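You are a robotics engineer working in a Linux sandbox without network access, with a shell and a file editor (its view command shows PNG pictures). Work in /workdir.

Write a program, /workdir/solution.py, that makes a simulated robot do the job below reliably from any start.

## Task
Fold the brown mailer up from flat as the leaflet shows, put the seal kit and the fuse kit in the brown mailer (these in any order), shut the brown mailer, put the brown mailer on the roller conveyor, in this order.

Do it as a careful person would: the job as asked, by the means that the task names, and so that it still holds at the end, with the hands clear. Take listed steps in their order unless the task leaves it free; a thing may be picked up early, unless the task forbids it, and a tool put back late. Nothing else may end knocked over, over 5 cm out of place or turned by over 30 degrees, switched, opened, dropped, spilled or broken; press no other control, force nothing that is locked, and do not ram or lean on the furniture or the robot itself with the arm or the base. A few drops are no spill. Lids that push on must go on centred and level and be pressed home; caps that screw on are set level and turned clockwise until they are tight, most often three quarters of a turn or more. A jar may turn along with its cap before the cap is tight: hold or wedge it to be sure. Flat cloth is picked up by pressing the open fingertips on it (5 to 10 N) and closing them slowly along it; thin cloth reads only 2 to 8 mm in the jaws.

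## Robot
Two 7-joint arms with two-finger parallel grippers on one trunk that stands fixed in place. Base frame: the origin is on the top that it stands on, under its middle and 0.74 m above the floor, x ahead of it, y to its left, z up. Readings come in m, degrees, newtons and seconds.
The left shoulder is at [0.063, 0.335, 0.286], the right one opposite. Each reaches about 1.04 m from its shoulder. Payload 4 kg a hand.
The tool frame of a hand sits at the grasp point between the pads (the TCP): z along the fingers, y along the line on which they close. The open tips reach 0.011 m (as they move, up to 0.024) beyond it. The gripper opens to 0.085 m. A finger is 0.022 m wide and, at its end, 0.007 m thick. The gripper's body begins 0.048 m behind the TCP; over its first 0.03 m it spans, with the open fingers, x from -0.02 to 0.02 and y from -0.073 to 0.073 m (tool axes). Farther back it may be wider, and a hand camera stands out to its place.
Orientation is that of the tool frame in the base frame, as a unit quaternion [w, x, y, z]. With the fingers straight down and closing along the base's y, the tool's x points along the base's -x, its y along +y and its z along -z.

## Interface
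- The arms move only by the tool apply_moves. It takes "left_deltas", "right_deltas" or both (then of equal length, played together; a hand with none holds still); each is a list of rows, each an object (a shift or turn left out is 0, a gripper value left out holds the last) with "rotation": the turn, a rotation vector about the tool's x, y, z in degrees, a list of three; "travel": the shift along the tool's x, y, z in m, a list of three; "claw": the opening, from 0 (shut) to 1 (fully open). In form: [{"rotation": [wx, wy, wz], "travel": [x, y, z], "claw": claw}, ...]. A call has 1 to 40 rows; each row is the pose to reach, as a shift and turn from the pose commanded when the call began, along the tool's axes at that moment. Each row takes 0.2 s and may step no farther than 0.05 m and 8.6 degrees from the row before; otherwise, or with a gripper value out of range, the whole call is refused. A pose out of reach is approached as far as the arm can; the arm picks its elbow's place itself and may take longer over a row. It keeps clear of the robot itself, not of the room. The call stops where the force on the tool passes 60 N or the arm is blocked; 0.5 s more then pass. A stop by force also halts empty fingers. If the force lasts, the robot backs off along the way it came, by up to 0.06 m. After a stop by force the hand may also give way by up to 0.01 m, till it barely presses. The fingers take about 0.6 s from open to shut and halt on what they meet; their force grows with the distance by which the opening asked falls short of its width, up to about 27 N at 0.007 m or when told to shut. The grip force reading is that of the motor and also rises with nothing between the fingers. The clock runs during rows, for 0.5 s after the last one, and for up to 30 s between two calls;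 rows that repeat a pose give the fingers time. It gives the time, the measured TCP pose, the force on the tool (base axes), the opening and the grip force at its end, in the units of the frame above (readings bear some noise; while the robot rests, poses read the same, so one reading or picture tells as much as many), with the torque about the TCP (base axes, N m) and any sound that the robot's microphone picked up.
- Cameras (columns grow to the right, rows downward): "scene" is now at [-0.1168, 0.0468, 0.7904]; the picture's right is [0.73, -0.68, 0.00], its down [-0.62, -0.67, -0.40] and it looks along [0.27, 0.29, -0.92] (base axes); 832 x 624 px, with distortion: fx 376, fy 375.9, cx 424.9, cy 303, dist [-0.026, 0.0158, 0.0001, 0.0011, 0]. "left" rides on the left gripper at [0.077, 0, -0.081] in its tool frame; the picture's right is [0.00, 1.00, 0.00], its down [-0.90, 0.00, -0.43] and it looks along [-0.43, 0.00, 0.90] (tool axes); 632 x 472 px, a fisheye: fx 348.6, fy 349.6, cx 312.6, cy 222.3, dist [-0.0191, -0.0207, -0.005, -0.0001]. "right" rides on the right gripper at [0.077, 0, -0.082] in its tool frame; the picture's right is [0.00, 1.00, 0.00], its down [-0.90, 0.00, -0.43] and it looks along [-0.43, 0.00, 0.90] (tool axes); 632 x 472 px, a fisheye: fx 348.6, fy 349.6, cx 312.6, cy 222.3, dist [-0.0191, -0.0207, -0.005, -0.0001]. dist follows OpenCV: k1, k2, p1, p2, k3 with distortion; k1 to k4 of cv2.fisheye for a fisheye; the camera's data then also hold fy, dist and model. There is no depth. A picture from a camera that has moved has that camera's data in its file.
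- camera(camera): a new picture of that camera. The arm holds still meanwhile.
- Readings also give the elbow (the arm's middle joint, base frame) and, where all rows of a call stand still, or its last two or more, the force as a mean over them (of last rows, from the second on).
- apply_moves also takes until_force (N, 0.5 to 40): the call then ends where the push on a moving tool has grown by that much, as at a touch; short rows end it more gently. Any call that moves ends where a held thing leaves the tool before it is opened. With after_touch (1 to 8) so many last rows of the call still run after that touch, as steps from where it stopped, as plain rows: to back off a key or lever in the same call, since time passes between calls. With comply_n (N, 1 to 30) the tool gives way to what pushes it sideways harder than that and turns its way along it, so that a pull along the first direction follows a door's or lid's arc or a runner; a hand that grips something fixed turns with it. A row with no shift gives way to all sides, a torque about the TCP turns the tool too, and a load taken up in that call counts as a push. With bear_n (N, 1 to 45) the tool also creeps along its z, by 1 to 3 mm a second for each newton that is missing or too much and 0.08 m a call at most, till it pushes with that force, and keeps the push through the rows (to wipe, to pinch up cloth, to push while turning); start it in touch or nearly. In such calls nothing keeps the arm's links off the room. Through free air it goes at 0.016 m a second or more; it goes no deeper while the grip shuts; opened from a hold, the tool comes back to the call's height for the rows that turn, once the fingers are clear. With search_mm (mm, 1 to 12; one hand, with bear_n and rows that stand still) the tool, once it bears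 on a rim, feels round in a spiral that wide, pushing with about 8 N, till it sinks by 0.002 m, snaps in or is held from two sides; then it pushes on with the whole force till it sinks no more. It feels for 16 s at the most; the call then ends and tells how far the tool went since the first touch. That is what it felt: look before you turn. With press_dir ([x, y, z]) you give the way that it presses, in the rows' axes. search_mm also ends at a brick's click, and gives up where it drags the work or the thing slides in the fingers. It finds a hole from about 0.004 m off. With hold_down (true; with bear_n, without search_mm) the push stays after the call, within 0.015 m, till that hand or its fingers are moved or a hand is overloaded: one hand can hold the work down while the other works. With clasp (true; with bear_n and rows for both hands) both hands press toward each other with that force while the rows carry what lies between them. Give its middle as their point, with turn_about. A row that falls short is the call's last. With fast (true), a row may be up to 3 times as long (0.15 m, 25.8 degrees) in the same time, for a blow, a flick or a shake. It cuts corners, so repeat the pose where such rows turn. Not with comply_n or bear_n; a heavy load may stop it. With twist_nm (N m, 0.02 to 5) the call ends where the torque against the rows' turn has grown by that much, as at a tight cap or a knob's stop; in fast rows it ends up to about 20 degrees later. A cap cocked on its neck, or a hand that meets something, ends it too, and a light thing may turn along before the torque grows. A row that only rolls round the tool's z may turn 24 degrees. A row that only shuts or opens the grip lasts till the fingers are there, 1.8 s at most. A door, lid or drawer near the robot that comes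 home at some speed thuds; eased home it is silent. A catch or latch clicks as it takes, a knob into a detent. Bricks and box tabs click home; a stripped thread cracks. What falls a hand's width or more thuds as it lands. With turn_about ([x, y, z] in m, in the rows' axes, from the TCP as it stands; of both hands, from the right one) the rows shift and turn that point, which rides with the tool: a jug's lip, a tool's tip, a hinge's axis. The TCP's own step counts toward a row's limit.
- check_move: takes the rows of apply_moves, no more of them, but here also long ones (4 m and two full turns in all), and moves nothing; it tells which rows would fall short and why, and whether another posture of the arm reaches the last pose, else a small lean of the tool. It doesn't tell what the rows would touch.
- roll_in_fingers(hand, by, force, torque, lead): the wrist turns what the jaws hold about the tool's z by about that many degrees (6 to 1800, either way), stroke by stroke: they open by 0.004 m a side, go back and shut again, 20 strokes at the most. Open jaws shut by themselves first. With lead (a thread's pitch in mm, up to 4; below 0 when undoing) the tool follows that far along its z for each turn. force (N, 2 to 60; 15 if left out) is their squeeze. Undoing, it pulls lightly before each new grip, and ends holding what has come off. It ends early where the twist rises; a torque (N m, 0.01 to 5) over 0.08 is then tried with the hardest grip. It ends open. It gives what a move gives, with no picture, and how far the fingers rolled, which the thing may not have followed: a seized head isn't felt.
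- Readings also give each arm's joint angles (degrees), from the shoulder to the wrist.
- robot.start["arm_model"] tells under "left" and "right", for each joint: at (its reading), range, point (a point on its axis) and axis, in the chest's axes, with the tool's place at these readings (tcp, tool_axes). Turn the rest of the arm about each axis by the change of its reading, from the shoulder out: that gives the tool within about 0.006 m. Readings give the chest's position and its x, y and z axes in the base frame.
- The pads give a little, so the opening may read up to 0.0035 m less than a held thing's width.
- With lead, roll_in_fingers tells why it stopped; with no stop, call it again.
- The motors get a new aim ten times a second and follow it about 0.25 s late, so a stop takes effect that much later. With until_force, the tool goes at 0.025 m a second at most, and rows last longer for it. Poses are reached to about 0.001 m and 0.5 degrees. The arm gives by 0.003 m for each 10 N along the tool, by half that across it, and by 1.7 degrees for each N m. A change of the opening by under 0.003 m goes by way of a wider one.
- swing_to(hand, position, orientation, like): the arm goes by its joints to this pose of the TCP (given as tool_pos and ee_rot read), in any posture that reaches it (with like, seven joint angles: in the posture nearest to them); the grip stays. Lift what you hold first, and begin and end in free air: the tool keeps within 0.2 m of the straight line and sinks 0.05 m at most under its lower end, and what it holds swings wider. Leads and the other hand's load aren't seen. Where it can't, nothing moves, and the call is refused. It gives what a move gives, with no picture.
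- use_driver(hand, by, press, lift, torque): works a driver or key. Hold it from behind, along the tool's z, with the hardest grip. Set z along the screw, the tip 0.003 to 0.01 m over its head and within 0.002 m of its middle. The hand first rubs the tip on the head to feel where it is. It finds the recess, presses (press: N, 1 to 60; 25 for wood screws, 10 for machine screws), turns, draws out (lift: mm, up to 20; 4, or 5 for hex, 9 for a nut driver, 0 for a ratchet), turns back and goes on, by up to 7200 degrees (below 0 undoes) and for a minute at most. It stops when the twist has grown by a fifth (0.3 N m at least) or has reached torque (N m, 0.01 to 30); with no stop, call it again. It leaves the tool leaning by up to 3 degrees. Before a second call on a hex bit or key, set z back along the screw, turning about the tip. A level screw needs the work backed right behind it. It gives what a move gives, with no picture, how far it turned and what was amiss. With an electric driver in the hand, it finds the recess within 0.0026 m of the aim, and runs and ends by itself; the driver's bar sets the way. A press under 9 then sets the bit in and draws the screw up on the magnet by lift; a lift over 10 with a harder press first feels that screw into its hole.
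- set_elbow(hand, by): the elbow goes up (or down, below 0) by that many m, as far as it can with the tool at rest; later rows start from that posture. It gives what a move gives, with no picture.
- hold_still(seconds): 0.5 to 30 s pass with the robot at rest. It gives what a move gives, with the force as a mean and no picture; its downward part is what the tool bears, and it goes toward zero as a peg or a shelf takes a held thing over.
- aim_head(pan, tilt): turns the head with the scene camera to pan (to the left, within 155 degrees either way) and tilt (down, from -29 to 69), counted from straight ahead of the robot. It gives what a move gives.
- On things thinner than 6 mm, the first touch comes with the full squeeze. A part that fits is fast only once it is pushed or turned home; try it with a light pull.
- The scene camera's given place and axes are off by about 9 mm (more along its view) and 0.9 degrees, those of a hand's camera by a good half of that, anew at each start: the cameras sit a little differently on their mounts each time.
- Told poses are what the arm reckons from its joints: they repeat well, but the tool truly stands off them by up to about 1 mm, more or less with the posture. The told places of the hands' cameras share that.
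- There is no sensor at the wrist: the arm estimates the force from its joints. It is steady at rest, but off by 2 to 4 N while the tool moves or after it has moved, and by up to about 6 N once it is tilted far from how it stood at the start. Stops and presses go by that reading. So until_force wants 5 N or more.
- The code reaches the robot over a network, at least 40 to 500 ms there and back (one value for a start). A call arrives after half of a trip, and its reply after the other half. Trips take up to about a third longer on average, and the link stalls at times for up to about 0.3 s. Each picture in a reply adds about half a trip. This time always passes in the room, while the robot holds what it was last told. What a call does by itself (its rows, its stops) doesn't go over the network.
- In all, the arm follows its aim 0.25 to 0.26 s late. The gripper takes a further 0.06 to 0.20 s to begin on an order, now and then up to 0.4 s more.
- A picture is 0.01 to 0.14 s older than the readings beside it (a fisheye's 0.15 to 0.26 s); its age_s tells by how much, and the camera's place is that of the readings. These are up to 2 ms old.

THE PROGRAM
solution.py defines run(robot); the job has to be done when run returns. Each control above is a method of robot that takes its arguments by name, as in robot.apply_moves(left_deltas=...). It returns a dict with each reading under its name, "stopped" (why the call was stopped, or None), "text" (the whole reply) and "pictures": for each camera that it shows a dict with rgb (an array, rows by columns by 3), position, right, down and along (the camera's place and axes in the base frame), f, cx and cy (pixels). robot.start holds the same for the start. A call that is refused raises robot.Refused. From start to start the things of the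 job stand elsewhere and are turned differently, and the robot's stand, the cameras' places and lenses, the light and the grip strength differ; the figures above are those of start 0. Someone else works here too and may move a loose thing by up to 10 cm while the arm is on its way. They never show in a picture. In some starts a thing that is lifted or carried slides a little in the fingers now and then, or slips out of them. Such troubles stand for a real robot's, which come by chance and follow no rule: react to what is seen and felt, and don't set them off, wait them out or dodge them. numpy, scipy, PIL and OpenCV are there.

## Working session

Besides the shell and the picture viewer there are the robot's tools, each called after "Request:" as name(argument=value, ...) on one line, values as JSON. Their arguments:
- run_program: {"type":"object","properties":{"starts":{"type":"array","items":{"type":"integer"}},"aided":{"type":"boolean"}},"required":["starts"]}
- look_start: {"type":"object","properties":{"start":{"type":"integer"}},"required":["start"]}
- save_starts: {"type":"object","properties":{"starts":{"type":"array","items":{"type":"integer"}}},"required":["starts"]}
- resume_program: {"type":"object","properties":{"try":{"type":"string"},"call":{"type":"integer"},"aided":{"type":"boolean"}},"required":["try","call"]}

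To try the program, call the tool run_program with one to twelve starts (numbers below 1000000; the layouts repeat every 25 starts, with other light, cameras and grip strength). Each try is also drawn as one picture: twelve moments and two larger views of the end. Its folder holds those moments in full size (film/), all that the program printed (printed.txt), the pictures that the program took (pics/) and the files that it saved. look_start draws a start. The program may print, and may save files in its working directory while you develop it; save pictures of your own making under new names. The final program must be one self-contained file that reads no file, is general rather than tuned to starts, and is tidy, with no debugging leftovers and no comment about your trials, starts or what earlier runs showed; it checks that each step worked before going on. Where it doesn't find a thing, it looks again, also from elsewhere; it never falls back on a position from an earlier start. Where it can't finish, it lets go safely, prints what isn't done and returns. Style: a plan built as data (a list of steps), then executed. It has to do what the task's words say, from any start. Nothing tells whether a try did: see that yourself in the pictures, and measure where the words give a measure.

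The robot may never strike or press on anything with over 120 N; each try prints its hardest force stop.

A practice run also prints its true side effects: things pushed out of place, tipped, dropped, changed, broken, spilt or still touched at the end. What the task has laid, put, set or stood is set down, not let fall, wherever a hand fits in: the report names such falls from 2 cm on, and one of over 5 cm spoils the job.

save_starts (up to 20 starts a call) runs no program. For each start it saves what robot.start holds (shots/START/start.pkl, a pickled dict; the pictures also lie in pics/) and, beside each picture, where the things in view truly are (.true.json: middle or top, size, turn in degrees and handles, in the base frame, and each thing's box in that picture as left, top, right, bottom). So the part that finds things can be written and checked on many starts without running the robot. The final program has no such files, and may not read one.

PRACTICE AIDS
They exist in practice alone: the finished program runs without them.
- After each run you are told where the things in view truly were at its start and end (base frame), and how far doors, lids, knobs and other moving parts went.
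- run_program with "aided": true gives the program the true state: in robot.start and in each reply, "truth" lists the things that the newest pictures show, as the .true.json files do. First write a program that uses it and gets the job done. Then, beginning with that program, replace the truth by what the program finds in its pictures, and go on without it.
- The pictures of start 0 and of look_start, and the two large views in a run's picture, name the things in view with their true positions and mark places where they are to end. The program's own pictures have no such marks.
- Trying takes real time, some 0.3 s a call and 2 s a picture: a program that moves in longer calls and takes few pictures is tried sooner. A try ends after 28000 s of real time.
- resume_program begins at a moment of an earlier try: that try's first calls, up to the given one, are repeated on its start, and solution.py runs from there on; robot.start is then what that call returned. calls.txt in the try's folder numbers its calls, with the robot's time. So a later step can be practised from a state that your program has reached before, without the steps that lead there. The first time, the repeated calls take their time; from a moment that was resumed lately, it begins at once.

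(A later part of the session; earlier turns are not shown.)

```bash
cd /workdir; cat s/b_model.py s/b_vision.py
```

```text
# ---------------------------------------------------------------- the shapes of the things

CARD = 0.003
FLOOR_X, FLOOR_Y = 0.088, 0.054
WALL, LID, TUCK = 0.0585, 0.1048, 0.052
SIDE_WALL, RIM, INNER_WALL = 0.059, 0.0067, 0.0558
EAR_X, WING_X = 0.085, 0.0765
DOUBLE_WALL = 0.0097


def rectangle(x, y):
    return [(x, y), (-x, y), (-x, -y), (x, -y)]


class Sheet(NamedTuple):
    """Points round the middle plane of a flat piece, the way out of it at each, and half its thickness as a vector."""
    points: np.ndarray
    outward: np.ndarray
    half: np.ndarray

    @staticmethod
    def within(corners, thickness):
        corners = np.array([(x, y, thickness / 2) for x, y in corners])
        points, outward = [], []
        for a, b in zip(corners, np.roll(corners, -1, axis=0)):
            count, out = int(np.linalg.norm(b - a) / 0.006) + 1, unit(np.cross(b - a, UP))
            points += [a + (b - a) * (k + 0.5) / count for k in range(count)]
            outward += [out * np.sign(out @ (a - corners.mean(axis=0)))] * count
        return Sheet(np.array(points), np.array(outward), np.tile(UP * thickness / 2, (len(points), 1)))

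    def moved(self, spin, shift):
        return Sheet(self.points @ spin.T + shift, self.outward @ spin.T, self.half @ spin.T)


def placed(sheets, frame):
    """All the sheets as one, set down at a frame."""
    return Sheet(*map(np.vstack, zip(*sheets))).moved(frame.axes, frame.point(0, 0, 0))


def blank_panels():
    """For each panel of the flat blank: the one it hangs on, a point of its crease, the way from there, and its sheet."""
    def panel(parent, crease, way, corners):
        return parent, vec(*crease, CARD / 2), way, Sheet.within(corners, CARD)

    def across(*half):
        return [*half, *((-x, y) for x, y in half[::-1])]

    lid_y, tuck_y, rim_x = FLOOR_Y + WALL, FLOOR_Y + WALL + LID, FLOOR_X + SIDE_WALL
    ear = ((EAR_X, 0.0565), (0.134, 0.0565), (0.134, 0.092), (0.1245, 0.101), (0.106, 0.1092), (EAR_X, 0.1098))
    wing = ((WING_X, 0.115), (0.09, 0.118), (0.105, 0.13), (0.118, 0.145), (0.1263, 0.161), (0.1263, 0.191), (WING_X, 0.2116))
    panels = {
        "floor": panel(None, (0, 0), Y, rectangle(FLOOR_X, FLOOR_Y)),
        "front": panel("floor", (0, -FLOOR_Y), -Y, across((EAR_X, -FLOOR_Y), (EAR_X, -lid_y))),
        "back": panel("floor", (0, FLOOR_Y), Y, across((EAR_X, FLOOR_Y), (EAR_X, lid_y))),
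        "lid": panel("back", (0, lid_y), Y, across((WING_X, lid_y), (WING_X, tuck_y))),
        "tuck": panel("lid", (0, tuck_y), Y, across((0.0718, tuck_y), (0.0718, 0.25), (0.0664, 0.263), (0.052, tuck_y + TUCK)))}
    for side in (1, -1):
        panels["wing", side] = panel("lid", (side * WING_X, 0), side * X, [(side * x, y) for x, y in wing])
        for wall, name in ((-1, "front"), (1, "back")):
            panels[name + " ear", side] = panel(name, (side * EAR_X, 0), side * X, [(side * x, wall * y) for x, y in ear])
        for name, parent, near, length, half in (("outer", "floor", FLOOR_X, SIDE_WALL, 0.055), ("rim", ("outer", side), rim_x, RIM, 0.051),
                                                 ("inner", ("rim", side), rim_x + RIM, INNER_WALL + 0.0005, 0.0497)):
            corners = [(side * x, y) for x, y in ((near, -half), (near + length, -half), (near + length, half), (near, half))]
            panels[name, side] = panel(parent, (side * near, 0), side * X, corners)
    return panels


PANELS = blank_panels()


def mailer_sheets(folds):
    """The mailer's panels in its own frame, with each crease folded by its angle in `folds`."""
    moves = {None: (np.eye(3), np.zeros(3))}
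    for name, (parent, crease, way, _) in PANELS.items():
        (spin, shift), fold = moves[parent], turn(np.cross(way, UP), folds.get(name, 0))
        moves[name] = spin @ fold, shift + spin @ (crease - fold @ crease)
    return [sheet.moved(*moves[name]) for name, (*_, sheet) in PANELS.items()]


class Colour(NamedTuple):
    """A range of hues, the least saturation, and the least brightness of a face that is turned up."""
    hue: float
    spread: float
    saturation: float
    brightness: float


class Kit(NamedTuple):
    name: str
    length: float
    width: float
    colour: Colour

    def sheets(self):
        return [Sheet.within(rectangle(self.length / 2, self.width / 2), KIT_HEIGHT)]


BROWN = Colour(36, 17, 0.17, 0)
KIT_HEIGHT = 0.017
FUSE_KIT = Kit("fuse kit", 0.08, 0.046, Colour(4, 14, 0.35, 0.7))
SEAL_KIT = Kit("seal kit", 0.095, 0.052, Colour(215, 22, 0.33, 0.7))


# ---------------------------------------------------------------- pictures

CELL = 0.004
GRID = np.stack(np.meshgrid(np.arange(-0.4, 0.8, CELL), np.arange(-0.9, 0.9, CELL), 0.0, indexing="ij"), axis=-1)[:, :, 0]


def sample(image, pixels):
    pixels = pixels.astype(np.float32)
    return cv2.remap(image, pixels[..., 0], pixels[..., 1], cv2.INTER_LINEAR)


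def paint(size, sheets, pixels):
    """A mask of the sheets, whose points lie at these pixels."""
    mask = np.zeros(size, np.uint8)
    for loop in np.split(pixels, np.cumsum([len(sheet.points) for sheet in sheets])[:-1]):
        cv2.fillPoly(mask, [np.int32(np.clip(loop, -2000, 2000) * 8)], 1, shift=3)
    return mask


class View:
    """A picture, balanced so that the table is grey. `mount` is the camera's error: a shift and a turn in its own axes."""

    def __init__(self, camera, picture, grey, mount):
        self.camera, self.picture, self.mount, self.eye = camera, picture, mount, vec(*picture["position"])
        self.rgb = cv2.GaussianBlur(np.float32(picture["rgb"] / grey), (0, 0), 0.6)
        self.hue, self.saturation, self.value = cv2.split(cv2.cvtColor(self.rgb, cv2.COLOR_RGB2HSV))
        self.clutter = np.zeros_like(self.value)

    def mask(self, colour):
        return np.float32((abs(wrap(self.hue - colour.hue)) < colour.spread) & (self.saturation > colour.saturation) & (self.value > 0.12))

    def project(self, points):
        told = self.picture
        local = (points - self.eye) @ np.column_stack([told["right"], told["down"], told["along"]])
        x, y, z = np.moveaxis((local - self.mount[:3]) @ Rotation.from_rotvec(self.mount[3:]).as_matrix(), -1, 0)
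        if told["model"] == "fisheye":
            radius = np.hypot(x, y) + 1e-9
            angle = np.minimum(np.arctan2(radius, z), 1.4)
            scale = angle * np.polyval([*told["dist"][::-1], 1], angle ** 2) / radius
            u, v = x * scale, y * scale
        else:
            k1, k2, p1, p2, k3 = told["dist"]
            a, b = x / np.maximum(z, 0.01), y / np.maximum(z, 0.01)
            square = np.minimum(a * a + b * b, 4)
            scale = np.polyval([k3, k2, k1, 1], square)
            u, v = a * scale + 2 * p1 * a * b + p2 * (square + 2 * a * a), b * scale + 2 * p2 * a * b + p1 * (square + 2 * b * b)
        return np.stack([told["f"] * u + told["cx"], told["fy"] * v + told["cy"]], axis=-1)

    def from_above(self, image, height=0.0):
        """The image laid flat on the grid."""
        return sample(image, self.project(GRID + height * UP))

    def covered(self, sheets, frame):
        shape = placed(sheets, frame)
        return np.maximum(*(paint(self.value.shape, sheets, self.project(shape.points + face * shape.half)) for face in (1, -1)))

    def hide_posts(self):
        """Counts what lies behind the feet of the robot's posts as clutter."""
        ring, hidden = np.array([(*polar(angle), 0) for angle in range(0, 360, 20)]), np.zeros(self.value.shape, np.uint8)
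        for x, y, radius, bottom, top in POSTS:
            points = np.vstack([vec(x, y, z) + radius * ring for z in (bottom, min(top, 0.12))])
            cv2.fillConvexPoly(hidden, cv2.convexHull(np.int32(np.clip(self.project(points), -2000, 2000))), 1)
        self.clutter = np.maximum(self.clutter, hidden)

    def outline(self, sheets, frame, margin=5):
        """The points of a shape that have `margin` free pixels beyond them: their numbers, faces, pixels and normals."""
        shape = placed(sheets, frame)
        middle = self.project(shape.points)
        along, out, face = (self.project(shape.points + 1e-3 * way) - middle
                            for way in (np.cross(shape.half, shape.outward), shape.outward, shape.half))
        normals = along[:, ::-1] * (1, -1) / (np.linalg.norm(along, axis=1, keepdims=True) + 1e-12)
        normals *= np.sign(np.sum(normals * out, axis=1, keepdims=True))
        faces = np.sign(np.sum(normals * face, axis=1, keepdims=True))
        pixels = self.project(shape.points + faces * shape.half)
        taken = sample(self.covered(sheets, frame) + self.clutter, pixels[:, None] + normals[:, None] * np.linspace(2, margin, 4)[:, None])
        framed = np.all((pixels > margin) & (pixels < np.subtract(self.value.shape[::-1], margin)), axis=1)
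        numbers = np.flatnonzero(framed & (taken.max(axis=1) < 0.5))
        return numbers, faces[numbers], pixels[numbers], normals[numbers]

    def matches(self, sheets, frame, colour, reach):
        """The outline's points that have an edge of the colour within `reach` pixels: numbers, faces, edges and normals."""
        numbers, faces, pixels, normals = self.outline(sheets, frame)
        if not len(numbers):
            return numbers, faces, pixels, normals
        steps = np.arange(-reach - 3, reach + 3.1, 0.5)
        inside = sample(self.mask(colour), pixels[:, None] + normals[:, None] * steps[:, None])
        drop = np.lib.stride_tricks.sliding_window_view(inside, 13, axis=1) @ (np.sign(np.arange(6, -7, -1)) / 6)
        best = np.argmax(drop - 0.3 * abs(steps[6:-6]) / reach, axis=1)
        edges = pixels + normals * steps[6:-6][best, None]
        pure = cv2.cvtColor(np.float32([[[colour.hue, 1, 1]]]), cv2.COLOR_HSV2RGB)[0, 0]
        for _ in range(2):
            tint = sample(self.rgb, edges[:, None] + normals[:, None] * np.linspace(-2.5, 2.5, 11)[:, None]) @ (pure - pure.mean())
            part = np.clip((tint - tint[:, -1:]) / np.maximum(tint[:, :1] - tint[:, -1:], 1e-6), 0, 1)
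            edges = edges + normals * (part.sum(axis=1, keepdims=True) - 5.5) / 2
        found = drop[np.arange(len(best)), best] > 0.6
        return numbers[found], faces[found], edges[found], normals[found]

    def agreement(self, sheets, frame, colour):
        """How many points of the outline lie on the colour's edge, and how many amid the colour; the rest are hidden."""
        slack = max(2.5, 0.005 * self.picture["f"] / np.linalg.norm(self.eye - frame.point(0, 0, 0.03)))
        _, _, pixels, normals = self.outline(sheets, frame, 2 * slack)
        if not len(pixels):
            return 0, 0
        inner, outer = sample(self.mask(colour), pixels[:, None] + normals[:, None] * vec(-slack, slack)[:, None]).T > 0.5
        return np.sum(inner & ~outer), np.sum(outer)

    def search(self, sheets, colour, near, yaws, distance):
        """The frame within `distance` of `near` at which a shape best covers a patch of its colour."""
        seen, found = self.from_above(self.mask(colour) * (self.value > colour.brightness) * (1 - self.clutter)), []
        unseen, too_far = self.from_above(self.clutter), np.hypot(GRID[..., 0] - near.x, GRID[..., 1] - near.y) > distance
        for yaw in yaws:
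            rays = placed(sheets, near._replace(yaw=yaw)).points - self.eye
            cells = ((self.eye - rays * self.eye[2] / rays[:, 2:])[:, :2] - (near.x, near.y)) / CELL
            centre = int(abs(cells).max()) + 5
            stamp = paint((2 * centre + 1,) * 2, sheets, cells[:, ::-1] + centre)
            ring = cv2.dilate(stamp, np.ones((9, 9))) - cv2.dilate(stamp, np.ones((3, 3)))
            inside, around = (cv2.filter2D(image, -1, kernel / kernel.sum(), borderType=cv2.BORDER_CONSTANT)
                              for image, kernel in ((seen + 0.2 * unseen, stamp), (seen, ring)))
            score = inside - 1.5 * around - 9 * too_far
            cell = np.unravel_index(score.argmax(), score.shape)
            found.append((score[cell], Frame(*GRID[cell][:2], yaw)))
        return max(found)[1]

    def rollers(self):
        """How much of a conveyor's top is seen striped like its rollers, at best, and the middle of that top."""
        level, wave = self.from_above(self.value, ROLLER_TOP - 0.008), np.exp(2j * np.pi * GRID[..., 0] / ROLLER_PITCH)
        mean, real, imaginary = (cv2.GaussianBlur(part, (0, 0), 1, sigmaY=7) for part in (level, level * wave.real, level * wave.imag))
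        framed = cv2.erode(self.from_above(np.ones_like(self.value), ROLLER_TOP - 0.008), np.ones((15, 1)))
        striped, stamp = framed * (np.hypot(real, imaginary) > 0.09 * mean + 0.02), np.pad(np.ones((107, 47)), 8)
        score = cv2.filter2D(striped, -1, stamp / stamp.sum() - 0.3 * (1 - stamp) / (1 - stamp).sum(), borderType=cv2.BORDER_CONSTANT)
        return score.max(), Frame(*GRID[score > score.max() - 0.02].mean(axis=0))


def fit(model, colour, values, spreads, reaches=(10, 5, 3)):
    """Adjusts `values`, each held loosely within its spread, till the model's outlines lie on the colour's edges.

    `model` turns the values into a list of views, each with the sheets and the frame that it should show.
    """
    prior, offsets = vec(*values), np.zeros(len(values))
    for reach in reaches:
        matches = [view.matches(sheets, frame, colour, reach) for view, sheets, frame in model(prior + offsets * spreads)]

        def misses(trial):
            gaps = []
            for (view, sheets, frame), (numbers, faces, edges, normals) in zip(model(prior + trial * spreads), matches):
                shape = placed(sheets, frame)
                gaps.append(np.sum((view.project(shape.points[numbers] + faces * shape.half[numbers]) - edges) * normals, axis=1))
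            gaps, width = np.concatenate(gaps), reach / 4
            return np.concatenate([np.sign(gaps) * width * np.sqrt(np.log1p((gaps / width) ** 2)), trial])

        offsets = least_squares(misses, offsets, max_nfev=12, xtol=1e-4, ftol=1e-4).x
    return prior + offsets * spreads


# ---------------------------------------------------------------- looking

CAMERAS = ("scene", *HANDS)
WORKPLACE = Frame(0.2, 0, 0)
ROLLER_PITCH, ROLLER_TOP = 0.031, 0.05


def lookouts(hand, target):
    """The poses, at various turns of the wrist, from which a hand's camera sees the spot from above."""
    def pose(yaw, lean):
        tool = Frame(0, 0, yaw).down(X, lean)
        sight = tool @ vec(-0.2, 0, 1)
        return Pose(target + sight * 0.39 / sight[2] - tool @ vec(0.077, 0, -0.081), tool, 0.0)

    turns = ([p for p in (pose(yaw, lean) for lean in (0, 10, -10, 20, -20)) if leeway(hand, p) > 0.03] for yaw in range(0, 360, 15))
    return [poses[0] for poses in turns if poses]


class Eyes:
    """Finds things in the pictures, and keeps the cameras' mounts and what was last seen of the mailer."""

    def __init__(self, robot, arms):
        self.robot, self.arms = robot, arms
        pictures = {camera: robot.start["pictures"][camera]["rgb"] for camera in CAMERAS}
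        self.greys = {camera: np.median(rgb[rgb.min(axis=2) > 60], axis=0) for camera, rgb in pictures.items()}
        self.mounts = {camera: np.zeros(6) for camera in CAMERAS}
        self.box, self.folds, self.kits, self.clutter, self.sittings = None, {}, {}, None, []

    def view(self, camera):
        view = View(camera, self.robot.camera(camera=camera)["pictures"][camera], self.greys[camera], self.mounts[camera])
        if camera == "scene" and self.clutter is not None:
            view.clutter = self.clutter
        return view

    def views_from(self, hand, poses):
        views = []
        self.arms.rest(OTHER[hand])
        for pose in poses:
            self.arms.travel(hand, pose)
            self.arms.wait(0.5)
            views.append(self.view(hand))
        self.arms.rest(hand)
        return views

    def look_round(self):
        """The head's view and, for as long as more are asked for, the hands' views of one part of the table after another."""
        yield self.view("scene")
        for hand, x, y in (("left", 0.2, -0.15), ("right", 0.2, 0.15), ("left", 0.45, 0.2), ("right", 0.3, -0.35)):
            yield from self.views_from(hand, lookouts(hand, vec(x, y, 0))[:1])

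    def likeliest_fold(self, views, box, folds, crease):
        """The angle of a crease that best explains where there is card; the given one if the views don't tell."""
        evidence = [(1 - view.clutter) * np.where(view.mask(BROWN), 1, -1.0 * (view.value > 0.5)) for view in views]

        def merit(angle):
            sheets = mailer_sheets({**folds, crease: angle})
            return sum(np.sum(seen[view.covered(sheets, box) > 0]) for view, seen in zip(views, evidence)) - abs(angle - folds[crease])

        return max([folds[crease], *range(-50, 121, 10)], key=merit)

    def measure_mailer(self, view, box, expected):
        """The mailer's frame and folds, from a rough frame; the creases in `expected` are measured afresh."""
        folds = {**self.folds, **expected}
        sheets = mailer_sheets(folds)
        box = Frame(*fit(lambda v: [(view, sheets, Frame(*v))], BROWN, box, vec(0.02, 0.02, 8), (10, 5)))
        views = [view, *map(self.view, HANDS)] if expected else []
        for crease in expected:
            folds[crease] = self.likeliest_fold(views, box, folds, crease)
        values = fit(lambda v: [(view, mailer_sheets(dict(zip(folds, v[3:]))), Frame(*v[:3]))], BROWN, [*box, *folds.values()],
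                     vec(0.02, 0.02, 8, *(1.5 if crease in expected or crease == "lid" else 0.5 for crease in folds)), (6, 3))
        return Frame(*values[:3]), dict(zip(folds, values[3:]))

    def find_mailer(self, expected=()):
        """Looks for the mailer round its last place, then all over the table."""
        expected = dict(expected)
        sheets, regions = mailer_sheets({**self.folds, **expected}), [(WORKPLACE, range(0, 360, 6), 0.6)]
        if self.box:
            regions.insert(0, (self.box, self.box.yaw + np.arange(-20, 21, 4), 0.13))
        for view in self.look_round():
            for region in regions:
                box, folds = self.measure_mailer(view, view.search(sheets, BROWN, *region), expected)
                on_edge, amid = view.agreement(mailer_sheets(folds), box, BROWN)
                if on_edge > 70 and amid < (0.3 if self.sittings else 0.8) * on_edge:
                    self.box, self.folds = box, folds
                    return box
        raise Trouble("the mailer is not to be seen")

    def confirm(self, hand):
        """Makes sure, with a hand over the mailer, that nobody has moved it since it was last seen."""
        sheets = mailer_sheets(self.folds)
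        on_edge, amid = np.sum([self.view(camera).agreement(sheets, self.box, BROWN) for camera in ("scene", hand)], axis=0)
        expect(amid < 0.3 * on_edge, "the mailer is not where it was")

    def calibrate(self, count):
        """Finds how the cameras sit, from `count` views of the mailer by each hand, and all such views taken before."""
        box, views = self.find_mailer(), []
        for hand in HANDS:
            choices = itertools.combinations(lookouts(hand, box.point(0, 0.03, 0)), count)
            views += self.views_from(hand, max(choices, default=[], key=lambda poses: (
                np.linalg.norm(turn_between(poses[0].axes, poses[-1].axes)), sum(SIGN[hand] * pose.axes[1, 0] for pose in poses))))
        views.append(self.view("scene"))
        expect(self.find_mailer().near(box, 0.003, 1), "the mailer moved while it was being measured")
        sittings = self.sittings + [(views, mailer_sheets(self.folds), box)]

        def model(values):
            self.mounts = dict(zip(CAMERAS, values[:18].reshape(3, 6)))
            for view in itertools.chain(*(views for views, _, _ in sittings)):
                view.mount = self.mounts[view.camera]
            return [(view, sheets, Frame(*place)) for (views, sheets, _), place in zip(sittings, values[18:].reshape(-1, 3)) for view in views]

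        values = fit(model, BROWN, np.concatenate([*self.mounts.values(), *(box for _, _, box in sittings)]),
                     np.concatenate([np.tile(np.repeat([0.006, 0.012], 3), 3), np.tile([0.03, 0.03, 3], len(sittings))]), (24, 12, 5, 3, 3))
        for view, sheets, place in model(values):
            on_edge, amid = view.agreement(sheets, place, BROWN)
            expect(amid < 0.2 * on_edge, "the cameras do not agree on the mailer")
        self.sittings = [(views, sheets, Frame(*place)) for (views, sheets, _), place in zip(sittings, values[18:].reshape(-1, 3))]
        self.find_mailer()

    def note_clutter(self):
        """Marks whatever else is brown in the head's view, so that it is not taken for the mailer."""
        view = self.view("scene")
        mailer = cv2.dilate(view.covered(mailer_sheets(self.folds), self.box), np.ones((15, 15)))
        self.clutter = cv2.dilate(cv2.morphologyEx(view.mask(BROWN) * (1 - mailer), cv2.MORPH_OPEN, np.ones((5, 5))), np.ones((5, 5)))

    def leaflet_ahead(self):
        """Whether the leaflet's brown drawings stand in front of the robot."""
        x, y = GRID[..., 0], GRID[..., 1]
        return self.view("scene").from_above(self.clutter)[(abs(x - 0.55) < 0.15) & (abs(y + 0.2) < 0.2)].mean() > 0.08

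    @staticmethod
    def kit_in(view, kit, near, distance):
        """The frame of a kit that lies on the table within `distance` of `near`; None if the view shows none."""
        sheets = kit.sheets()
        view.hide_posts()
        rough = view.search(sheets, kit.colour, near, range(0, 180, 10), distance)
        place = Frame(*fit(lambda v: [(view, sheets, Frame(*v))], kit.colour, rough, vec(0.02, 0.02, 10), (12, 5, 3)))
        on_edge, amid = view.agreement(sheets, place, kit.colour)
        return place if on_edge > max(14, len(view.outline(sheets, place)[0]) / 2, 5 * amid) else None

    def slip_of(self, hand, kit, place, base):
        """How far along its length a kit sits from the place and height at which a hand should be holding it."""
        view, sheets = self.view(hand), [sheet.moved(np.eye(3), base * UP) for sheet in kit.sheets()]
        evidence = np.where(view.mask(kit.colour), 1, -0.5 * (view.value > 0.3))
        return max(np.arange(-0.036, 0.037, 0.002), key=lambda slip: np.sum(evidence[view.covered(sheets, place.child(slip, 0)) > 0]))

    def place_of(self, kit):
        """Where a kit was last seen; it is looked for if it has been handled since."""
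        if kit not in self.kits:
            place = next(filter(None, (self.kit_in(view, kit, WORKPLACE, 0.65) for view in self.look_round())), None)
            expect(place, f"the {kit.name} is not to be seen")
            self.kits[kit] = place
        return self.kits[kit]

    def is_packed(self, kit):
        """Whether the head sees a good part of a kit through the top of the open mailer."""
        view = self.view("scene")
        opening = view.covered([Sheet.within(rectangle(0.078, 0.052), 0).moved(np.eye(3), WALL * UP)], self.box)
        return np.sum(view.mask(kit.colour) * opening) > 0.15 * view.covered(kit.sheets(), self.box).sum()

    def find_conveyor(self):
        """Finds the rollers roughly from the head, then exactly from a hand above them."""
        rough = next((place for score, place in (view.rollers() for view in self.look_round()) if score > 0.3), None)
        expect(rough, "the conveyor is not to be seen")
        hand = max(HANDS, key=lambda hand: SIGN[hand] * rough.y)
        for pose in sorted(lookouts(hand, rough.point(0.05, 0, ROLLER_TOP)), key=lambda pose: -SIGN[hand] * pose.axes[1, 0])[:9:3]:
            score, place = self.views_from(hand, [pose])[0].rollers()
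            if score > 0.7:
                return place
        raise Trouble("the conveyor is not to be seen as a whole")

    def is_on_conveyor(self, place):
        """Whether the mailer's lid is seen over this place on the rollers."""
        top = [Sheet.within(rectangle(WING_X, FLOOR_Y), 0).moved(np.eye(3), (ROLLER_TOP + WALL) * UP)]
        return any(np.sum(view.mask(BROWN) * view.covered(top, place)) > 0.6 * max(500, view.covered(top, place).sum())
                   for view in map(self.view, CAMERAS))
```

```bash
cd /workdir; cat s/c_fold.py; cat w/mock.py
```

```text
# ---------------------------------------------------------------- folding

# Card keeps about 0.6 of a fold that is held for a while, so each crease is taken well beyond its place.
CREASE_SECONDS = 15
ROLL_Y = -0.015
LID_GIVE = 0.004
LEDGE_CLAW = 0.55
LEDGE_OFFSET = OPENING / 2 * LEDGE_CLAW + FINGER_THICKNESS / 2


def on_panel(lengths, angles):
    """Reach, height and slope at the end of a chain of panels, on the outer face of the last one."""
    slopes = np.cumsum(angles)
    reach, height = sum(polar(slope, length) for length, slope in zip(lengths, slopes))
    down, out = polar(slopes[-1], CARD / 2)
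    return reach + out, CARD / 2 + height - down, slopes[-1]


def hold(arms, eyes, hand, pose, force=35):
    """Sets the fingertips on the mailer in this pose and leaves them pressing there."""
    above = pose.shifted(0.009 * UP)
    arms.travel(hand, above.backed(0.1))
    arms.move(hand, above.backed(0.07))
    eyes.confirm(hand)
    touched_early = arms.feel(hand, above, 8)
    expect(not touched_early and arms.feel(hand, above.shifted(-0.022 * UP)), "the holding hand did not land where it should")
    arms.bear(hand, force)
    eyes.confirm(hand)


class Flap:
    """A flat flap that one hand lifts off the table: it lies along -y of `hinge` and is `length` long.

    The first finger to touch it is the one toward `first` times x of `hinge`.
    """

    def __init__(self, arms, hand, hinge, length, first=1):
        self.arms, self.hand, self.hinge, self.length, self.first = arms, hand, hinge, length, first
        self.tool = hinge.down(-Y)

    def finger(self, which, reach, height, lean=0.0, roll=0.0, yaw=0.0):
        """The pose that has the leading edge of a fingertip (first +1, second -1, 0 between them) at this spot."""
        across, offset = self.hinge.way(1, 0, 0), which * self.first * LEDGE_OFFSET
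        tool = turn(across, lean) @ turn(self.hinge.way(0, -1, 0), self.first * roll) @ turn(UP, self.first * yaw) @ self.tool
        return tip_at(self.hinge.point(offset, -reach, height), tool, LEDGE_CLAW,
                      -FINGER_HALF_WIDTH, offset * np.sign(self.tool[:, 1] @ across))

    def get_under(self):
        """One fingertip pushes on the cut edge and raises it by friction; the other slips in below."""
        arms, hand, edge = self.arms, self.hand, self.length
        arms.travel(hand, self.finger(1, edge + 0.008, 0.08, yaw=6))
        low = arms.sound_table(hand, arms.aim[hand])
        beside = self.finger(1, edge + 0.008, low, yaw=6)
        arms.move(hand, beside, beside)
        if arms.feel(hand, self.finger(1, edge - 0.007, low, yaw=6), 5, step=0.001):
            self.hinge = self.hinge.child(0, (arms.measured(hand).p - beside.p) @ self.hinge.way(0, 1, 0) - 0.006)
        edge -= 0.0038
        arms.move(hand, self.finger(1, edge, low, yaw=6), step=0.003, pause=1)
        arms.move(hand, self.finger(1, edge, low + 0.0095, roll=9, yaw=6), self.finger(1, edge, low + 0.0095, roll=9),
                  self.finger(-1, edge, low + 0.001, roll=9, yaw=-6), step=0.002, twist=2)

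    def lifting(self, reach, height, lean, progress, depth):
        """A pose with the second finger `depth` under the edge; the hand comes square as `progress` goes to 1."""
        left = 1 - min(1.0, progress)
        return self.finger(-1, reach - 0.003 * left, height, lean, 9 * left, -6 * left).backed(-depth)


def raise_front_wall(arms, eyes, hand):
    """Lifts the wall by its edge and folds it over."""
    box = eyes.box
    flap = Flap(arms, hand, box.child(0, -FLOOR_Y), WALL)

    def pushing(angle):
        return flap.finger(0, *on_panel([0.047], [angle])[:2], lean=22)

    hold(arms, eyes, OTHER[hand], tip_at(box.point(0, 0.025, CARD), box.down(Y, 0, 11), 1.0), 30)
    flap.get_under()
    arms.move(hand, *[flap.lifting(*(polar(a, WALL) + vec(0, CARD / 2)), min(22, 0.6 * (a - 10)), (a - 10) / 30, 0.009)
                      for a in range(20, 71, 10)], step=0.004, twist=3)
    arms.move(hand, *map(pushing, np.linspace(80, 157, 12)))
    arms.wait(CREASE_SECONDS)
    arms.move(hand, *map(pushing, np.linspace(150, 70, 8)), pushing(70).shifted(0.08 * UP))


def raise_back_wall(arms, eyes, hand):
    """Lifts the wall by the far end of the lid, lets it sink back, and then folds it over from low behind."""
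    box = eyes.box
    flap = Flap(arms, hand, box.child(0, FLOOR_Y, 180), WALL + LID + TUCK - 0.0003)

    def lifting(angle, depth):
        reach, height, slope = on_panel((WALL, LID, TUCK), (angle, min(0.42 * angle, 13), min(0.12 * angle, 3)))
        lean = min(1.2 * slope, 35)
        if slope < 90 - lean:
            return flap.lifting(reach, height + CARD / 2, lean, slope / 16, depth)
        return flap.lifting(*(vec(reach, height) - polar(slope, depth)), lean, 1, 0)

    def pushing(angle, radius=0.046):
        reach, height, _ = on_panel([radius], [angle])
        tool = turn(flap.hinge.way(1, 0, 0), np.interp(angle, (60, 150), (43, 35))) @ flap.tool
        return tip_at(flap.hinge.point(0, -reach, height), tool, 0, -FINGER_HALF_WIDTH)

    hold(arms, eyes, OTHER[hand], tip_at(box.point(0, -0.018, CARD), box.down(-Y, 0, -15), 1.0), 30)
    if eyes.folds.get("back", 0) < 30:
        flap.get_under()
        arms.move(hand, *[lifting(a, 0.011 + 0.0001 * a) for a in (4, 8, 12, 16, 20, 25, 30, 35, *np.linspace(40, 98, 9))],
                  step=0.02, twist=3)
        arms.move(hand, *[lifting(a, 0.02) for a in np.linspace(90, 20, 8)])
    else:
        arms.travel(hand, pushing(15, 0.25))
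    arms.move(hand, pushing(20, 0.22), pushing(7, 0.17), pushing(28), step=0.015)
    arms.move(hand, *map(pushing, np.linspace(32, 166, 28)))
    arms.wait(CREASE_SECONDS)
    arms.move(hand, *map(pushing, np.linspace(160, 55, 10)), pushing(25, 0.06), pushing(8, 0.17), pushing(15, 0.25), pushing(40, 0.31))


def floor_hold(box, side, away, lean):
    """The pose that holds the floor down, `away` from its middle, while the other hand works at one end."""
    return tip_at(box.point(-away * side, 0.01, CARD), box.down(-side * X - 0.75 * Y, -lean * side, 4), 0)


def fold_ears(arms, eyes, hand, side):
    """Swings the two ears of one end inward, pushing low down with the shut fingers."""
    box = eyes.box

    def at(x, y, z):
        return tip_at(box.point(side * x, y, z), box.down(-Y, side * 44, np.interp(y, (-0.06, 0.02), (10, 0))), 0)

    def pushing(wall, angle):
        cos, sin = polar(angle)
        off = CARD / 2 + 0.005 * abs(sin) + FINGER_HALF_WIDTH * abs(cos)
        return at(EAR_X + 0.039 * cos + off * sin, wall * (FLOOR_Y - 0.039 * sin + off * cos), 0.009)

    hold(arms, eyes, OTHER[hand], floor_hold(box, side, 0.02, 0))
    arms.travel(hand, at(0.15, -0.04, 0.1))
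    for wall in (-1, 1):
        arms.move(hand, at(0.152, wall * 0.06, 0.02), at(0.15, wall * 0.106, 0.015), at(0.117, wall * 0.106, 0.009))
        arms.move(hand, *[pushing(wall, a) for a in np.linspace(-20, 155, 22)], pause=15)
        arms.move(hand, *[pushing(wall, a) for a in np.linspace(155, 70, 8)], at(0.14, 0, 0.02))
    arms.move(hand, at(0.15, 0, 0.1))


def raise_side(arms, box, hand, side):
    """Stands the outer wall up against the ears and breaks the two creases at its top."""
    length = SIDE_WALL + RIM + INNER_WALL + 0.002
    flap = Flap(arms, hand, box.child(side * FLOOR_X, 0, 90 * side), length, -side)
    flap.get_under()
    arms.move(hand, *[flap.lifting(*(polar(a, length) + vec(0, CARD / 2)), min(a / 2, 15), a / 20, 0.012)
                      for a in (8, 12, 16, 20, 30, 40, 50, 60, 70)], step=0.008, twist=3)
    folds = ((80, 0, 0.047), (90, 0, 0.047), (93, 10, 0.047), (93, 25, 0.047), (93, 45, 0.047), (93, 60, 0.04),
             (93, 70, 0.03), (93, 80, 0.022), (93, 90, 0.018))
    arms.move(hand, *[flap.finger(0, *on_panel((SIDE_WALL, RIM, out), (wall, top / 2, top / 2))[:2], lean=15)
                      for wall, top, out in folds], step=0.005, pause=2)
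    pose = arms.aim[hand]
    arms.move(hand, *[pose.shifted(box.way(side * x, 0, z)) for x, z in ((0, 0.04), (0.03, 0.06), (0.09, 0.06))], step=0.01)


def roll_side(arms, box, hand, side):
    """With the jaws astride the wall, combs the inner wall down and pinches it against the outer one."""
    outside = FLOOR_X + CARD / 2

    def astride(x, z, lean, gap, back=0.0):
        tool = box.down(Y, lean * side)
        inner = np.sign(tool[:, 1] @ box.way(-side, 0, 0))
        return tip_at(box.point(side * x, ROLL_Y, z), tool, gap / OPENING, 0, inner * (gap / 2 + back))

    def folding(wall, top, out, clear=0.0):
        reach, height, slope = on_panel((SIDE_WALL, RIM, out), (wall, top / 2, top / 2))
        return astride(FLOOR_X + reach + clear, height + clear, 15, 0.06, np.interp(slope, (150, 180), (FINGER_THICKNESS, 0)))

    arms.travel(hand, folding(45, 50, 0.04, 0.04))
    arms.move(hand, folding(45, 50, 0.04), folding(60, 60, 0.04), folding(75, 70, 0.035), folding(88, 80, 0.03), step=0.008)
    comb = ((0.06, 0.064, 15, 0.105), (0.062, 0.06, 14, 0.094), (0.062, 0.054, 9, 0.09), (0.06, 0.044, 4, outside),
            (0.059, 0.034, 0, outside), (0.058, 0.014, 0, outside))
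    arms.move(hand, *[astride(x, z, lean, outer - x) for x, z, lean, outer in comb], step=0.003)
    for z, gap in ((0.015, 0.024), (0.016, 0.016), (0.017, 0.008), (0.018, 0)):
        held = max(min(gap + 0.004, arms.width(hand)), DOUBLE_WALL)
        arms.move(hand, astride(outside - held, z, 0, held).opened(gap / OPENING), step=0.003, pause=2)
    expect(0.007 < arms.width(hand) < 0.013, "the inner wall did not come down against the outer one")


def latch_side(arms, box, hand, side):
    """Strokes the pinched inner wall down, and presses on its rim, till the tabs click into the floor."""
    tool = box.down(Y)

    def astride(z, gap):
        middle = box.point(side * (FLOOR_X + CARD / 2 - DOUBLE_WALL / 2), ROLL_Y, z)
        return tip_at(middle, tool, DOUBLE_WALL / OPENING).opened(gap / OPENING)

    def on_rim(z):
        return tip_at(box.point(side * 0.079, ROLL_Y, z), tool, 0)

    for _ in range(3):
        arms.move(hand, astride(0.009, 0), step=0.002, pause=2)
        arms.move(hand, astride(0.009, 0.005), astride(0.007, 0.005), astride(0.007, 0.008), step=0.001, pause=3)
        arms.move(hand, astride(0.012, 0.03), pause=2)
        arms.move(hand, astride(0.085, 0.03))
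        arms.move(hand, on_rim(0.085), pause=2)
        arms.move(hand, on_rim(0.066), on_rim(0.053), step=0.003, pause=2)
        arms.move(hand, on_rim(0.085))
        if arms.sounds.count("click") >= 2:
            return
        arms.move(hand, astride(0.085, 0.05), pause=1)
        arms.move(hand, astride(0.018, 0.05), astride(0.018, 0), pause=4)
    raise Trouble("the tabs did not click home")


def fold_side(arms, eyes, hand, side):
    """Makes the double wall at one end."""
    hold(arms, eyes, OTHER[hand], floor_hold(eyes.box, side, 0.04, 6))
    if eyes.folds.get(("inner", side), 0) < 15 or eyes.folds["outer", side] < 30:
        raise_side(arms, eyes.box, hand, side)
    roll_side(arms, eyes.box, hand, side)
    latch_side(arms, eyes.box, hand, side)


class Lid(NamedTuple):
    """The lid's axes when it is `angle` forward of upright: across it, off its inner face, and along it."""
    box: Frame
    angle: float

    @staticmethod
    def seen_by(eyes):
        return Lid(eyes.box, eyes.folds["back"] + eyes.folds["lid"] - 90)

    def way(self, across, off, along):
        return self.box.axes @ turn(X, self.angle) @ vec(across, -off, along)

    def point(self, across, off, along):
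        return self.box.point(0, FLOOR_Y + 0.001, CARD / 2 + WALL) + self.way(across, off, along)

    def from_side(self, side, out, off, along, gap, back=0.0):
        """The pose astride an end of the lid, with a spot of the fingertip before it, `back` behind its pad, at this place.

        `out` counts from the wing's crease, `off` from the lid's middle plane and `along` from the lid's own crease.
        """
        cos, sin = polar(35)
        tool = axes(-self.way(side * cos, 0, sin), self.way(side * sin, 0, -cos))
        front = np.sign(tool[:, 1] @ self.way(0, 1, 0))
        return tip_at(self.point(side * (WING_X + out), off, along), tool, gap / OPENING, -FINGER_HALF_WIDTH, front * (gap / 2 + back))


def crease_tuck(arms, eyes, hand, side):
    """While the other hand pinches the lid by one end, the shut fingers swing the tuck flap round."""
    lid, holder, tool = Lid.seen_by(eyes), OTHER[hand], eyes.box.down(Y, 0, 20)

    def astride(out, gap):
        return lid.from_side(side, out, gap / 2, 0.062, gap)

    def swinging(angle, radius=0.04):
        out, off = polar(angle, radius) + polar(angle - 90, CARD / 2)
        edge = np.interp(angle, (70, 110), (-FINGER_HALF_WIDTH, FINGER_HALF_WIDTH))
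        return tip_at(lid.point(side * 0.025, off, LID + out), tool, 0, edge)

    arms.travel(holder, astride(0.08, 0.05))
    eyes.confirm(holder)
    arms.move(holder, astride(-0.019, 0.05), step=0.015)
    arms.move(holder, astride(-0.019, CARD).opened(0), pause=4)
    expect(0.001 < arms.width(holder) < 0.005, "the lid is not between the fingers")
    arms.travel(hand, swinging(-15, 0.09))
    arms.move(hand, swinging(-25), step=0.015)
    arms.move(hand, *map(swinging, np.linspace(3, 132, 20)), step=0.005, pause=14)
    arms.move(hand, *map(swinging, np.linspace(125, 50, 8)), swinging(30, 0.09))
    arms.move(holder, astride(-0.019, 0.04), pause=2)
    arms.move(holder, astride(0.08, 0.04), step=0.015)


def crease_wing(arms, eyes, hand, side):
    """One finger swings the wing round, allowing for the lid's give; then the jaws press it back toward the lid."""
    box, lid = eyes.box, Lid.seen_by(eyes)

    def pose(out, off, gap, back=0.0, give=0.0):
        return lid._replace(angle=lid.angle + give).from_side(side, out, off, 0.042, gap, back)

    def swinging(angle):
        out, off = polar(angle, np.interp(angle, (0, 100), (0.038, 0.032))) + polar(angle - 90, CARD / 2)
        return pose(out, off, np.interp(angle, (0, 90), (0.005, 0.06)), np.interp(angle, (60, 120), (FINGER_THICKNESS, 0)),
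                    np.interp(angle, (0, 30, 60, 90, 130), (10, 20, 22, 14, 5)))

    hold(arms, eyes, OTHER[hand], tip_at(box.point(-0.035 * side, -0.016, CARD), box.down(-side * X + 0.2 * Y, -7 * side, -2), 0))
    arms.travel(hand, pose(0.11, -0.026, 0.005))
    arms.move(hand, pose(0.038, -0.026, 0.005), step=0.015)
    arms.move(hand, *map(swinging, np.linspace(0, 135, 24)), pose(-0.033, 0.02, 0.03), step=0.005)
    arms.move(hand, pose(-0.033, 0.0105, 0.012), step=0.003, pause=20)
    arms.move(hand, pose(-0.033, 0.06, 0.08), step=0.006, pause=2)
    arms.move(hand, pose(0.06, 0.06, 0.08), step=0.015)


def shut_lid(arms, eyes, hand, side):
    """While the other hand holds the rim at one end, one finger pushes the lid over and the other guides the tuck flap in."""
    box, lid, across = eyes.box, Lid.seen_by(eyes), -side * 0.012

    def jaws(lean):
        tool = box.down(-side * X, 0, lean)
        return tool, np.sign(tool[:, 1] @ box.way(0, 1, 0))

    def pushing(angle, along, gap=OPENING):
        tool, rear = jaws(np.clip(-angle, 0, 25))
        return tip_at(Lid(box, angle).point(across, -CARD / 2, along), tool, gap / OPENING, 0, rear * gap / 2)

    def tucking(angle, tuck, radius, lean):
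        now, (tool, rear) = Lid(box, angle), jaws(lean)
        out, off = polar(tuck, radius) + polar(tuck - 90, CARD / 2)
        gap = (off + CARD / 2 - LID_GIVE) / (rear * tool[:, 1] @ now.way(0, -1, 0))
        return tip_at(now.point(across, off, LID + out), tool, gap / OPENING, 0, -rear * gap / 2)

    start = min(lid.angle, 50) - 14
    arms.travel(hand, pushing(start, 0.088).backed(0.09))
    on_rim = tip_at(box.point(side * 0.0845, -0.01, 0.0625), box.down(side * X, 29 * side, 24), 0, -FINGER_HALF_WIDTH)
    hold(arms, eyes, OTHER[hand], on_rim, 20)
    arms.move(hand, pushing(start, 0.088))
    arms.move(hand, *[pushing(a, 0.088) for a in np.linspace(start, 56, 22)], step=0.008)
    arms.move(hand, pushing(56, 0.088, 0.05), pause=1)
    for fold in ((56, 55, 0.034, 0), (57, 75, 0.034, 0), (58, 95, 0.033, -3), (58, 114, 0.031, -5), (63, 112, 0.029, -5),
                 (69, 106, 0.026, -5)):
        arms.move(hand, tucking(*fold), step=0.003, pause=2)
    for push in ((77, 0.052, 0.075), (82, 0.07, 0.06), (87, 0.075, 0.052), (92, 0.075, 0.052)):
        arms.move(hand, pushing(*push), step=0.004, pause=1)
    arms.let_go()
    arms.wait(8)
    arms.move(hand, arms.aim[hand].shifted(0.06 * UP), step=0.01)
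import sys,types,json,glob,traceback,itertools,numpy as np
from scipy.spatial.transform import Rotation as Rot
S=types.ModuleType('S')
for f in sorted(glob.glob('/workdir/s/[a-e]_*.py')): exec(compile(open(f).read(),f,'exec'),S.__dict__)
F=S.Frame; FAILS=[]
def soft(c,m):
    if not c and ('reach' in m or 'room' in m or 'no way' in m): FAILS.append(m)
S.expect=soft
LEAF={2:(0.442,-0.133,-93),3:(0.468,-0.208,-98),19:(0.475,-0.188,-95)}
def board(b,L):  # balls vs leaflet (local y away from the robot)
    f=F(*L); q=(b[:,:3]-f.point(0,0,0))@f.axes; u,x,z=q.T; x=x+0.0965
    t=np.clip(x*0.49+z*0.872,0,0.305); d=np.hypot(x-0.49*t,z-0.872*t); d=np.where((x>0)&(x<0.193)&(z<x*1.78)&(z<0.265),0,d)
    v=np.min(np.hypot(d,np.maximum(0,abs(u)-0.21))-b[:,3]); return v if v!=0 else -0.05
def boxdist(b,f,hx,hy,hz):
    q=(b[:,:3]-f.point(0,0,0))@f.axes; d=np.maximum(0,np.c_[abs(q[:,0])-hx,abs(q[:,1])-hy,q[:,2]-hz]); return np.min(np.linalg.norm(d,axis=1)-b[:,3])
def layout(s):
    T={}
    for f in glob.glob(f'/workdir/shots/{s}/pics/*.true.json'):
        J=json.load(open(f)); T.update({t['name']:t for t in (J['things'] if isinstance(J,dict) else J)})
    fr=lambda t:F(*t['centre'][:2],t['yaw'])
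    return fr(T['brown mailer']),{k:fr(T[k.name]) for k in (S.FUSE_KIT,S.SEAL_KIT)},F(*T['roller conveyor']['top'][:2],0)
class FakeEyes:
    def __init__(s,m,box,kits): s.m=m; s.box=box; s.kits=dict(kits); s.true=dict(kits); s.folds={}; s.packed=set()
    def find_mailer(s,expected=()): s.folds.update(expected); s.m.mailer(s.box); return s.box
    def confirm(s,h): pass
    def calibrate(s,n): pass
    def slip_of(s,*a): return 0
    def view(s,c): pass
    def kit_in(s,v,kit,near,d): s.true.pop(kit,0); (d<0.1) and s.true.update({kit:near}); return near
    def place_of(s,k): s.kits[k]=s.true[k]; return s.true[k]
    def is_packed(s,k): return k not in s.true
    def is_on_conveyor(s,p): return True
class Mock:
    Refused=RuntimeError
    def __init__(s,box,kits={},conv=None,leaf=None):
        s.P={h:S.Pose(F(*S.shoulder(h)[:2],25*S.SIGN[h]).point(.34,0,.34),F(0,0,25*S.SIGN[h]).down(S.X),0) for h in S.HANDS}; s.t=0; s.start=s.reply(); s.log={}; s.q={}; s.where={}
        s.leaf,s.conv=leaf,conv; s.eyes=FakeEyes(s,box,kits); s.arms=S.Arms(s)
    def reply(s,stop=None):
        r=dict(stopped=stop,time=s.t,text='',heard='click click')
        for h,p in s.P.items():
            x,y,z,w=Rot.from_matrix(p.axes).as_quat(); r.update({h+'_tool_pos':p.p,h+'_ee_rot':[w,x,y,z],h+'_width':max(.0097,p.claw*.085),h+'_force':[0,0,0]})
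        return r
    def low(s,k,v,h=None):
        if v<s.log.get(k,9):
            s.log[k]=v
            if v<0.006: s.where[k]=([f'{f.name}:{f.lineno}' for f in traceback.extract_stack() if '/s/' in f.filename and f.name not in('play','move','perform')][-2:],s.P[h].tip.round(3) if h else '')
    def mailer(s,box,folds=None,base=0):
        pts=S.placed(S.mailer_sheets(folds or s.eyes.folds),box).points+base*S.UP; b=np.c_[pts,np.zeros(len(pts))]
        if s.leaf: s.low('M.leaf',board(b,s.leaf))
        for k in s.eyes.true: s.low('M.kit',boxdist(b,s.eyes.true[k],k.length/2,k.width/2,0.017))
        if s.conv: s.low('M.conv',boxdist(b,s.conv,0.215,0.118,0.06))
        hi=pts[pts[:,2]>0.006]
        if len(hi): s.low('M.post',min(np.hypot(np.hypot(hi[:,0]-x,hi[:,1]-y),np.maximum(0,np.maximum(hi[:,2]-t,bo-hi[:,2]))).min()-r for x,y,r,bo,t in S.POSTS))
    def check(s,hs):
        B={}
        for h,p in s.P.items():
            f=S.posture(h,p)
            if f is None: s.low(h[0]+'.reach',-1,h); return
            B[h]=S.arm_balls(h,p,f[1],f[2])
            if h in hs:
                m=S.JOINT_LIMITS-abs(f[0])
                for j in (0,3,5,6): s.low(f'{h[0]}.J{j+1}',m[j]/1000,h)
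                if h in s.q and abs(s.q[h]-f[0]).max()>100: s.low(h[0]+'.JUMP',-1,h)
                s.q[h]=f[0]; L=S.JOINT_LIMITS.copy(); S.JOINT_LIMITS+=999; s.low(h[0]+'.post',S.leeway(h,p),h); S.JOINT_LIMITS[:]=L
                if s.leaf: s.low(h[0]+'.leaf',board(B[h],s.leaf),h)
                if p.tip[2]<0.06 and not (s.eyes.kits.keys()!=s.eyes.true.keys() and p.claw<0.01):
                    for k in s.eyes.kits: s.low(h[0]+'.kit',boxdist(B[h],s.eyes.kits[k],k.length/2,k.width/2,0.017),h)
        a,b=B.values(); s.low('arms',(np.linalg.norm(a[:,None,:3]-b[None,:,:3],axis=2)-a[:,None,3]-b[None,:,3]).min(),list(hs)[0])
    def apply_moves(s,left_deltas=None,right_deltas=None,until_force=None,**kw):
        D={h:d for h,d in (('left',left_deltas),('right',right_deltas)) if d}; P0=dict(s.P)
        for k in range(len(next(iter(D.values())))):
            for h,d in D.items():
                p=P0[h]; last=s.P[h]; s.P[h]=S.Pose(p.p+p.axes@d[k]['travel'],p.axes@Rot.from_rotvec(np.radians(d[k]['rotation'])).as_matrix(),d[k]['claw'])
                assert np.linalg.norm(s.P[h].p-last.p)<0.05 and np.linalg.norm(S.turn_between(last.axes,s.P[h].axes))<8.6,'row too long'
            s.t+=.2; s.check(D)
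            if until_force and s.P[h].tip[2]<0.002: return s.reply('touch')
            if until_force and len(D)==2 and abs(s.P[h].p[1])>0.3 and s.P[h].tip[2]<0.085: return s.reply('touch')
        if kw.get('bear_n')==8: d=0.57*(s.P[h].p-P0[h].p); b=s.eyes.box; s.eyes.box=F(b.x+d[0],b.y+d[1],b.yaw)
        return s.reply()
    def swing_to(s,hand,position,orientation,like=None):
        w,x,y,z=orientation; s.P[hand]=S.Pose(np.array(position),Rot.from_quat([x,y,z,w]).as_matrix(),s.P[hand].claw); s.q.pop(hand,0); s.t+=4; s.check([hand]); return s.reply()
    def hold_still(s,seconds): s.t+=seconds; return s.reply()
    def show(s,tag,lim=0.02):
        o=' '.join(f'{k}={v*1000:.0f}' for k,v in sorted(s.log.items()) if v<(0.008 if '.J' in k else lim))
        if o or FAILS: print(f'  {tag[:22]:22s} t={s.t:4.0f}',o,*set(FAILS))
        for k,v in sorted(s.log.items()):
            if v<0.003: print('        ',k,*s.where[k])
        s.log={}; FAILS.clear()
_slide=S.slide
def slide(arms,eyes,stops):
    for a,b in zip([eyes.box]+stops,stops):
        for t in np.linspace(0,1,10): eyes.m.mailer(a.toward(b,t))
    _slide(arms,eyes,stops); eyes.m.show('  slide %.0f'%stops[-1].yaw)
S.slide=slide
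_turn=S.turn_blank
def turn_blank(arms,eyes,edge,push,yaw):
    b=eyes.box; eyes.m.show('  drag'); pv=S.BLANK_CENTRE+np.cross(S.UP,push)*S.BLANK_GYRATION**2/np.cross(edge-S.BLANK_CENTRE,push)[2]
    for a in np.linspace(0,S.wrap(yaw-b.yaw),12): eyes.m.mailer(b.child(*pv[:2],a).child(*-pv[:2]))
    _turn(arms,eyes,edge,push,yaw); print('     turned',np.round(b,3),np.round(eyes.box,3))
S.turn_blank=turn_blank
def whole(n,first=0,last=99,bench=None,lim=0.02):
    box,kits,conv=layout(n); m=Mock(box,kits,conv,LEAF.get(n)); print('start',n)
    for st in S.make_plan(bench or (S.LEAFLET_BENCH if n in LEAF else S.OPEN_BENCH),kits,conv)[first:last]:
        S.perform(m.arms,m.eyes,st,False); m.show(st.says,lim)
    return m
if __name__=='__main__':
    for n in map(int,sys.argv[2:]): whole(n,0,int(sys.argv[1]))
```

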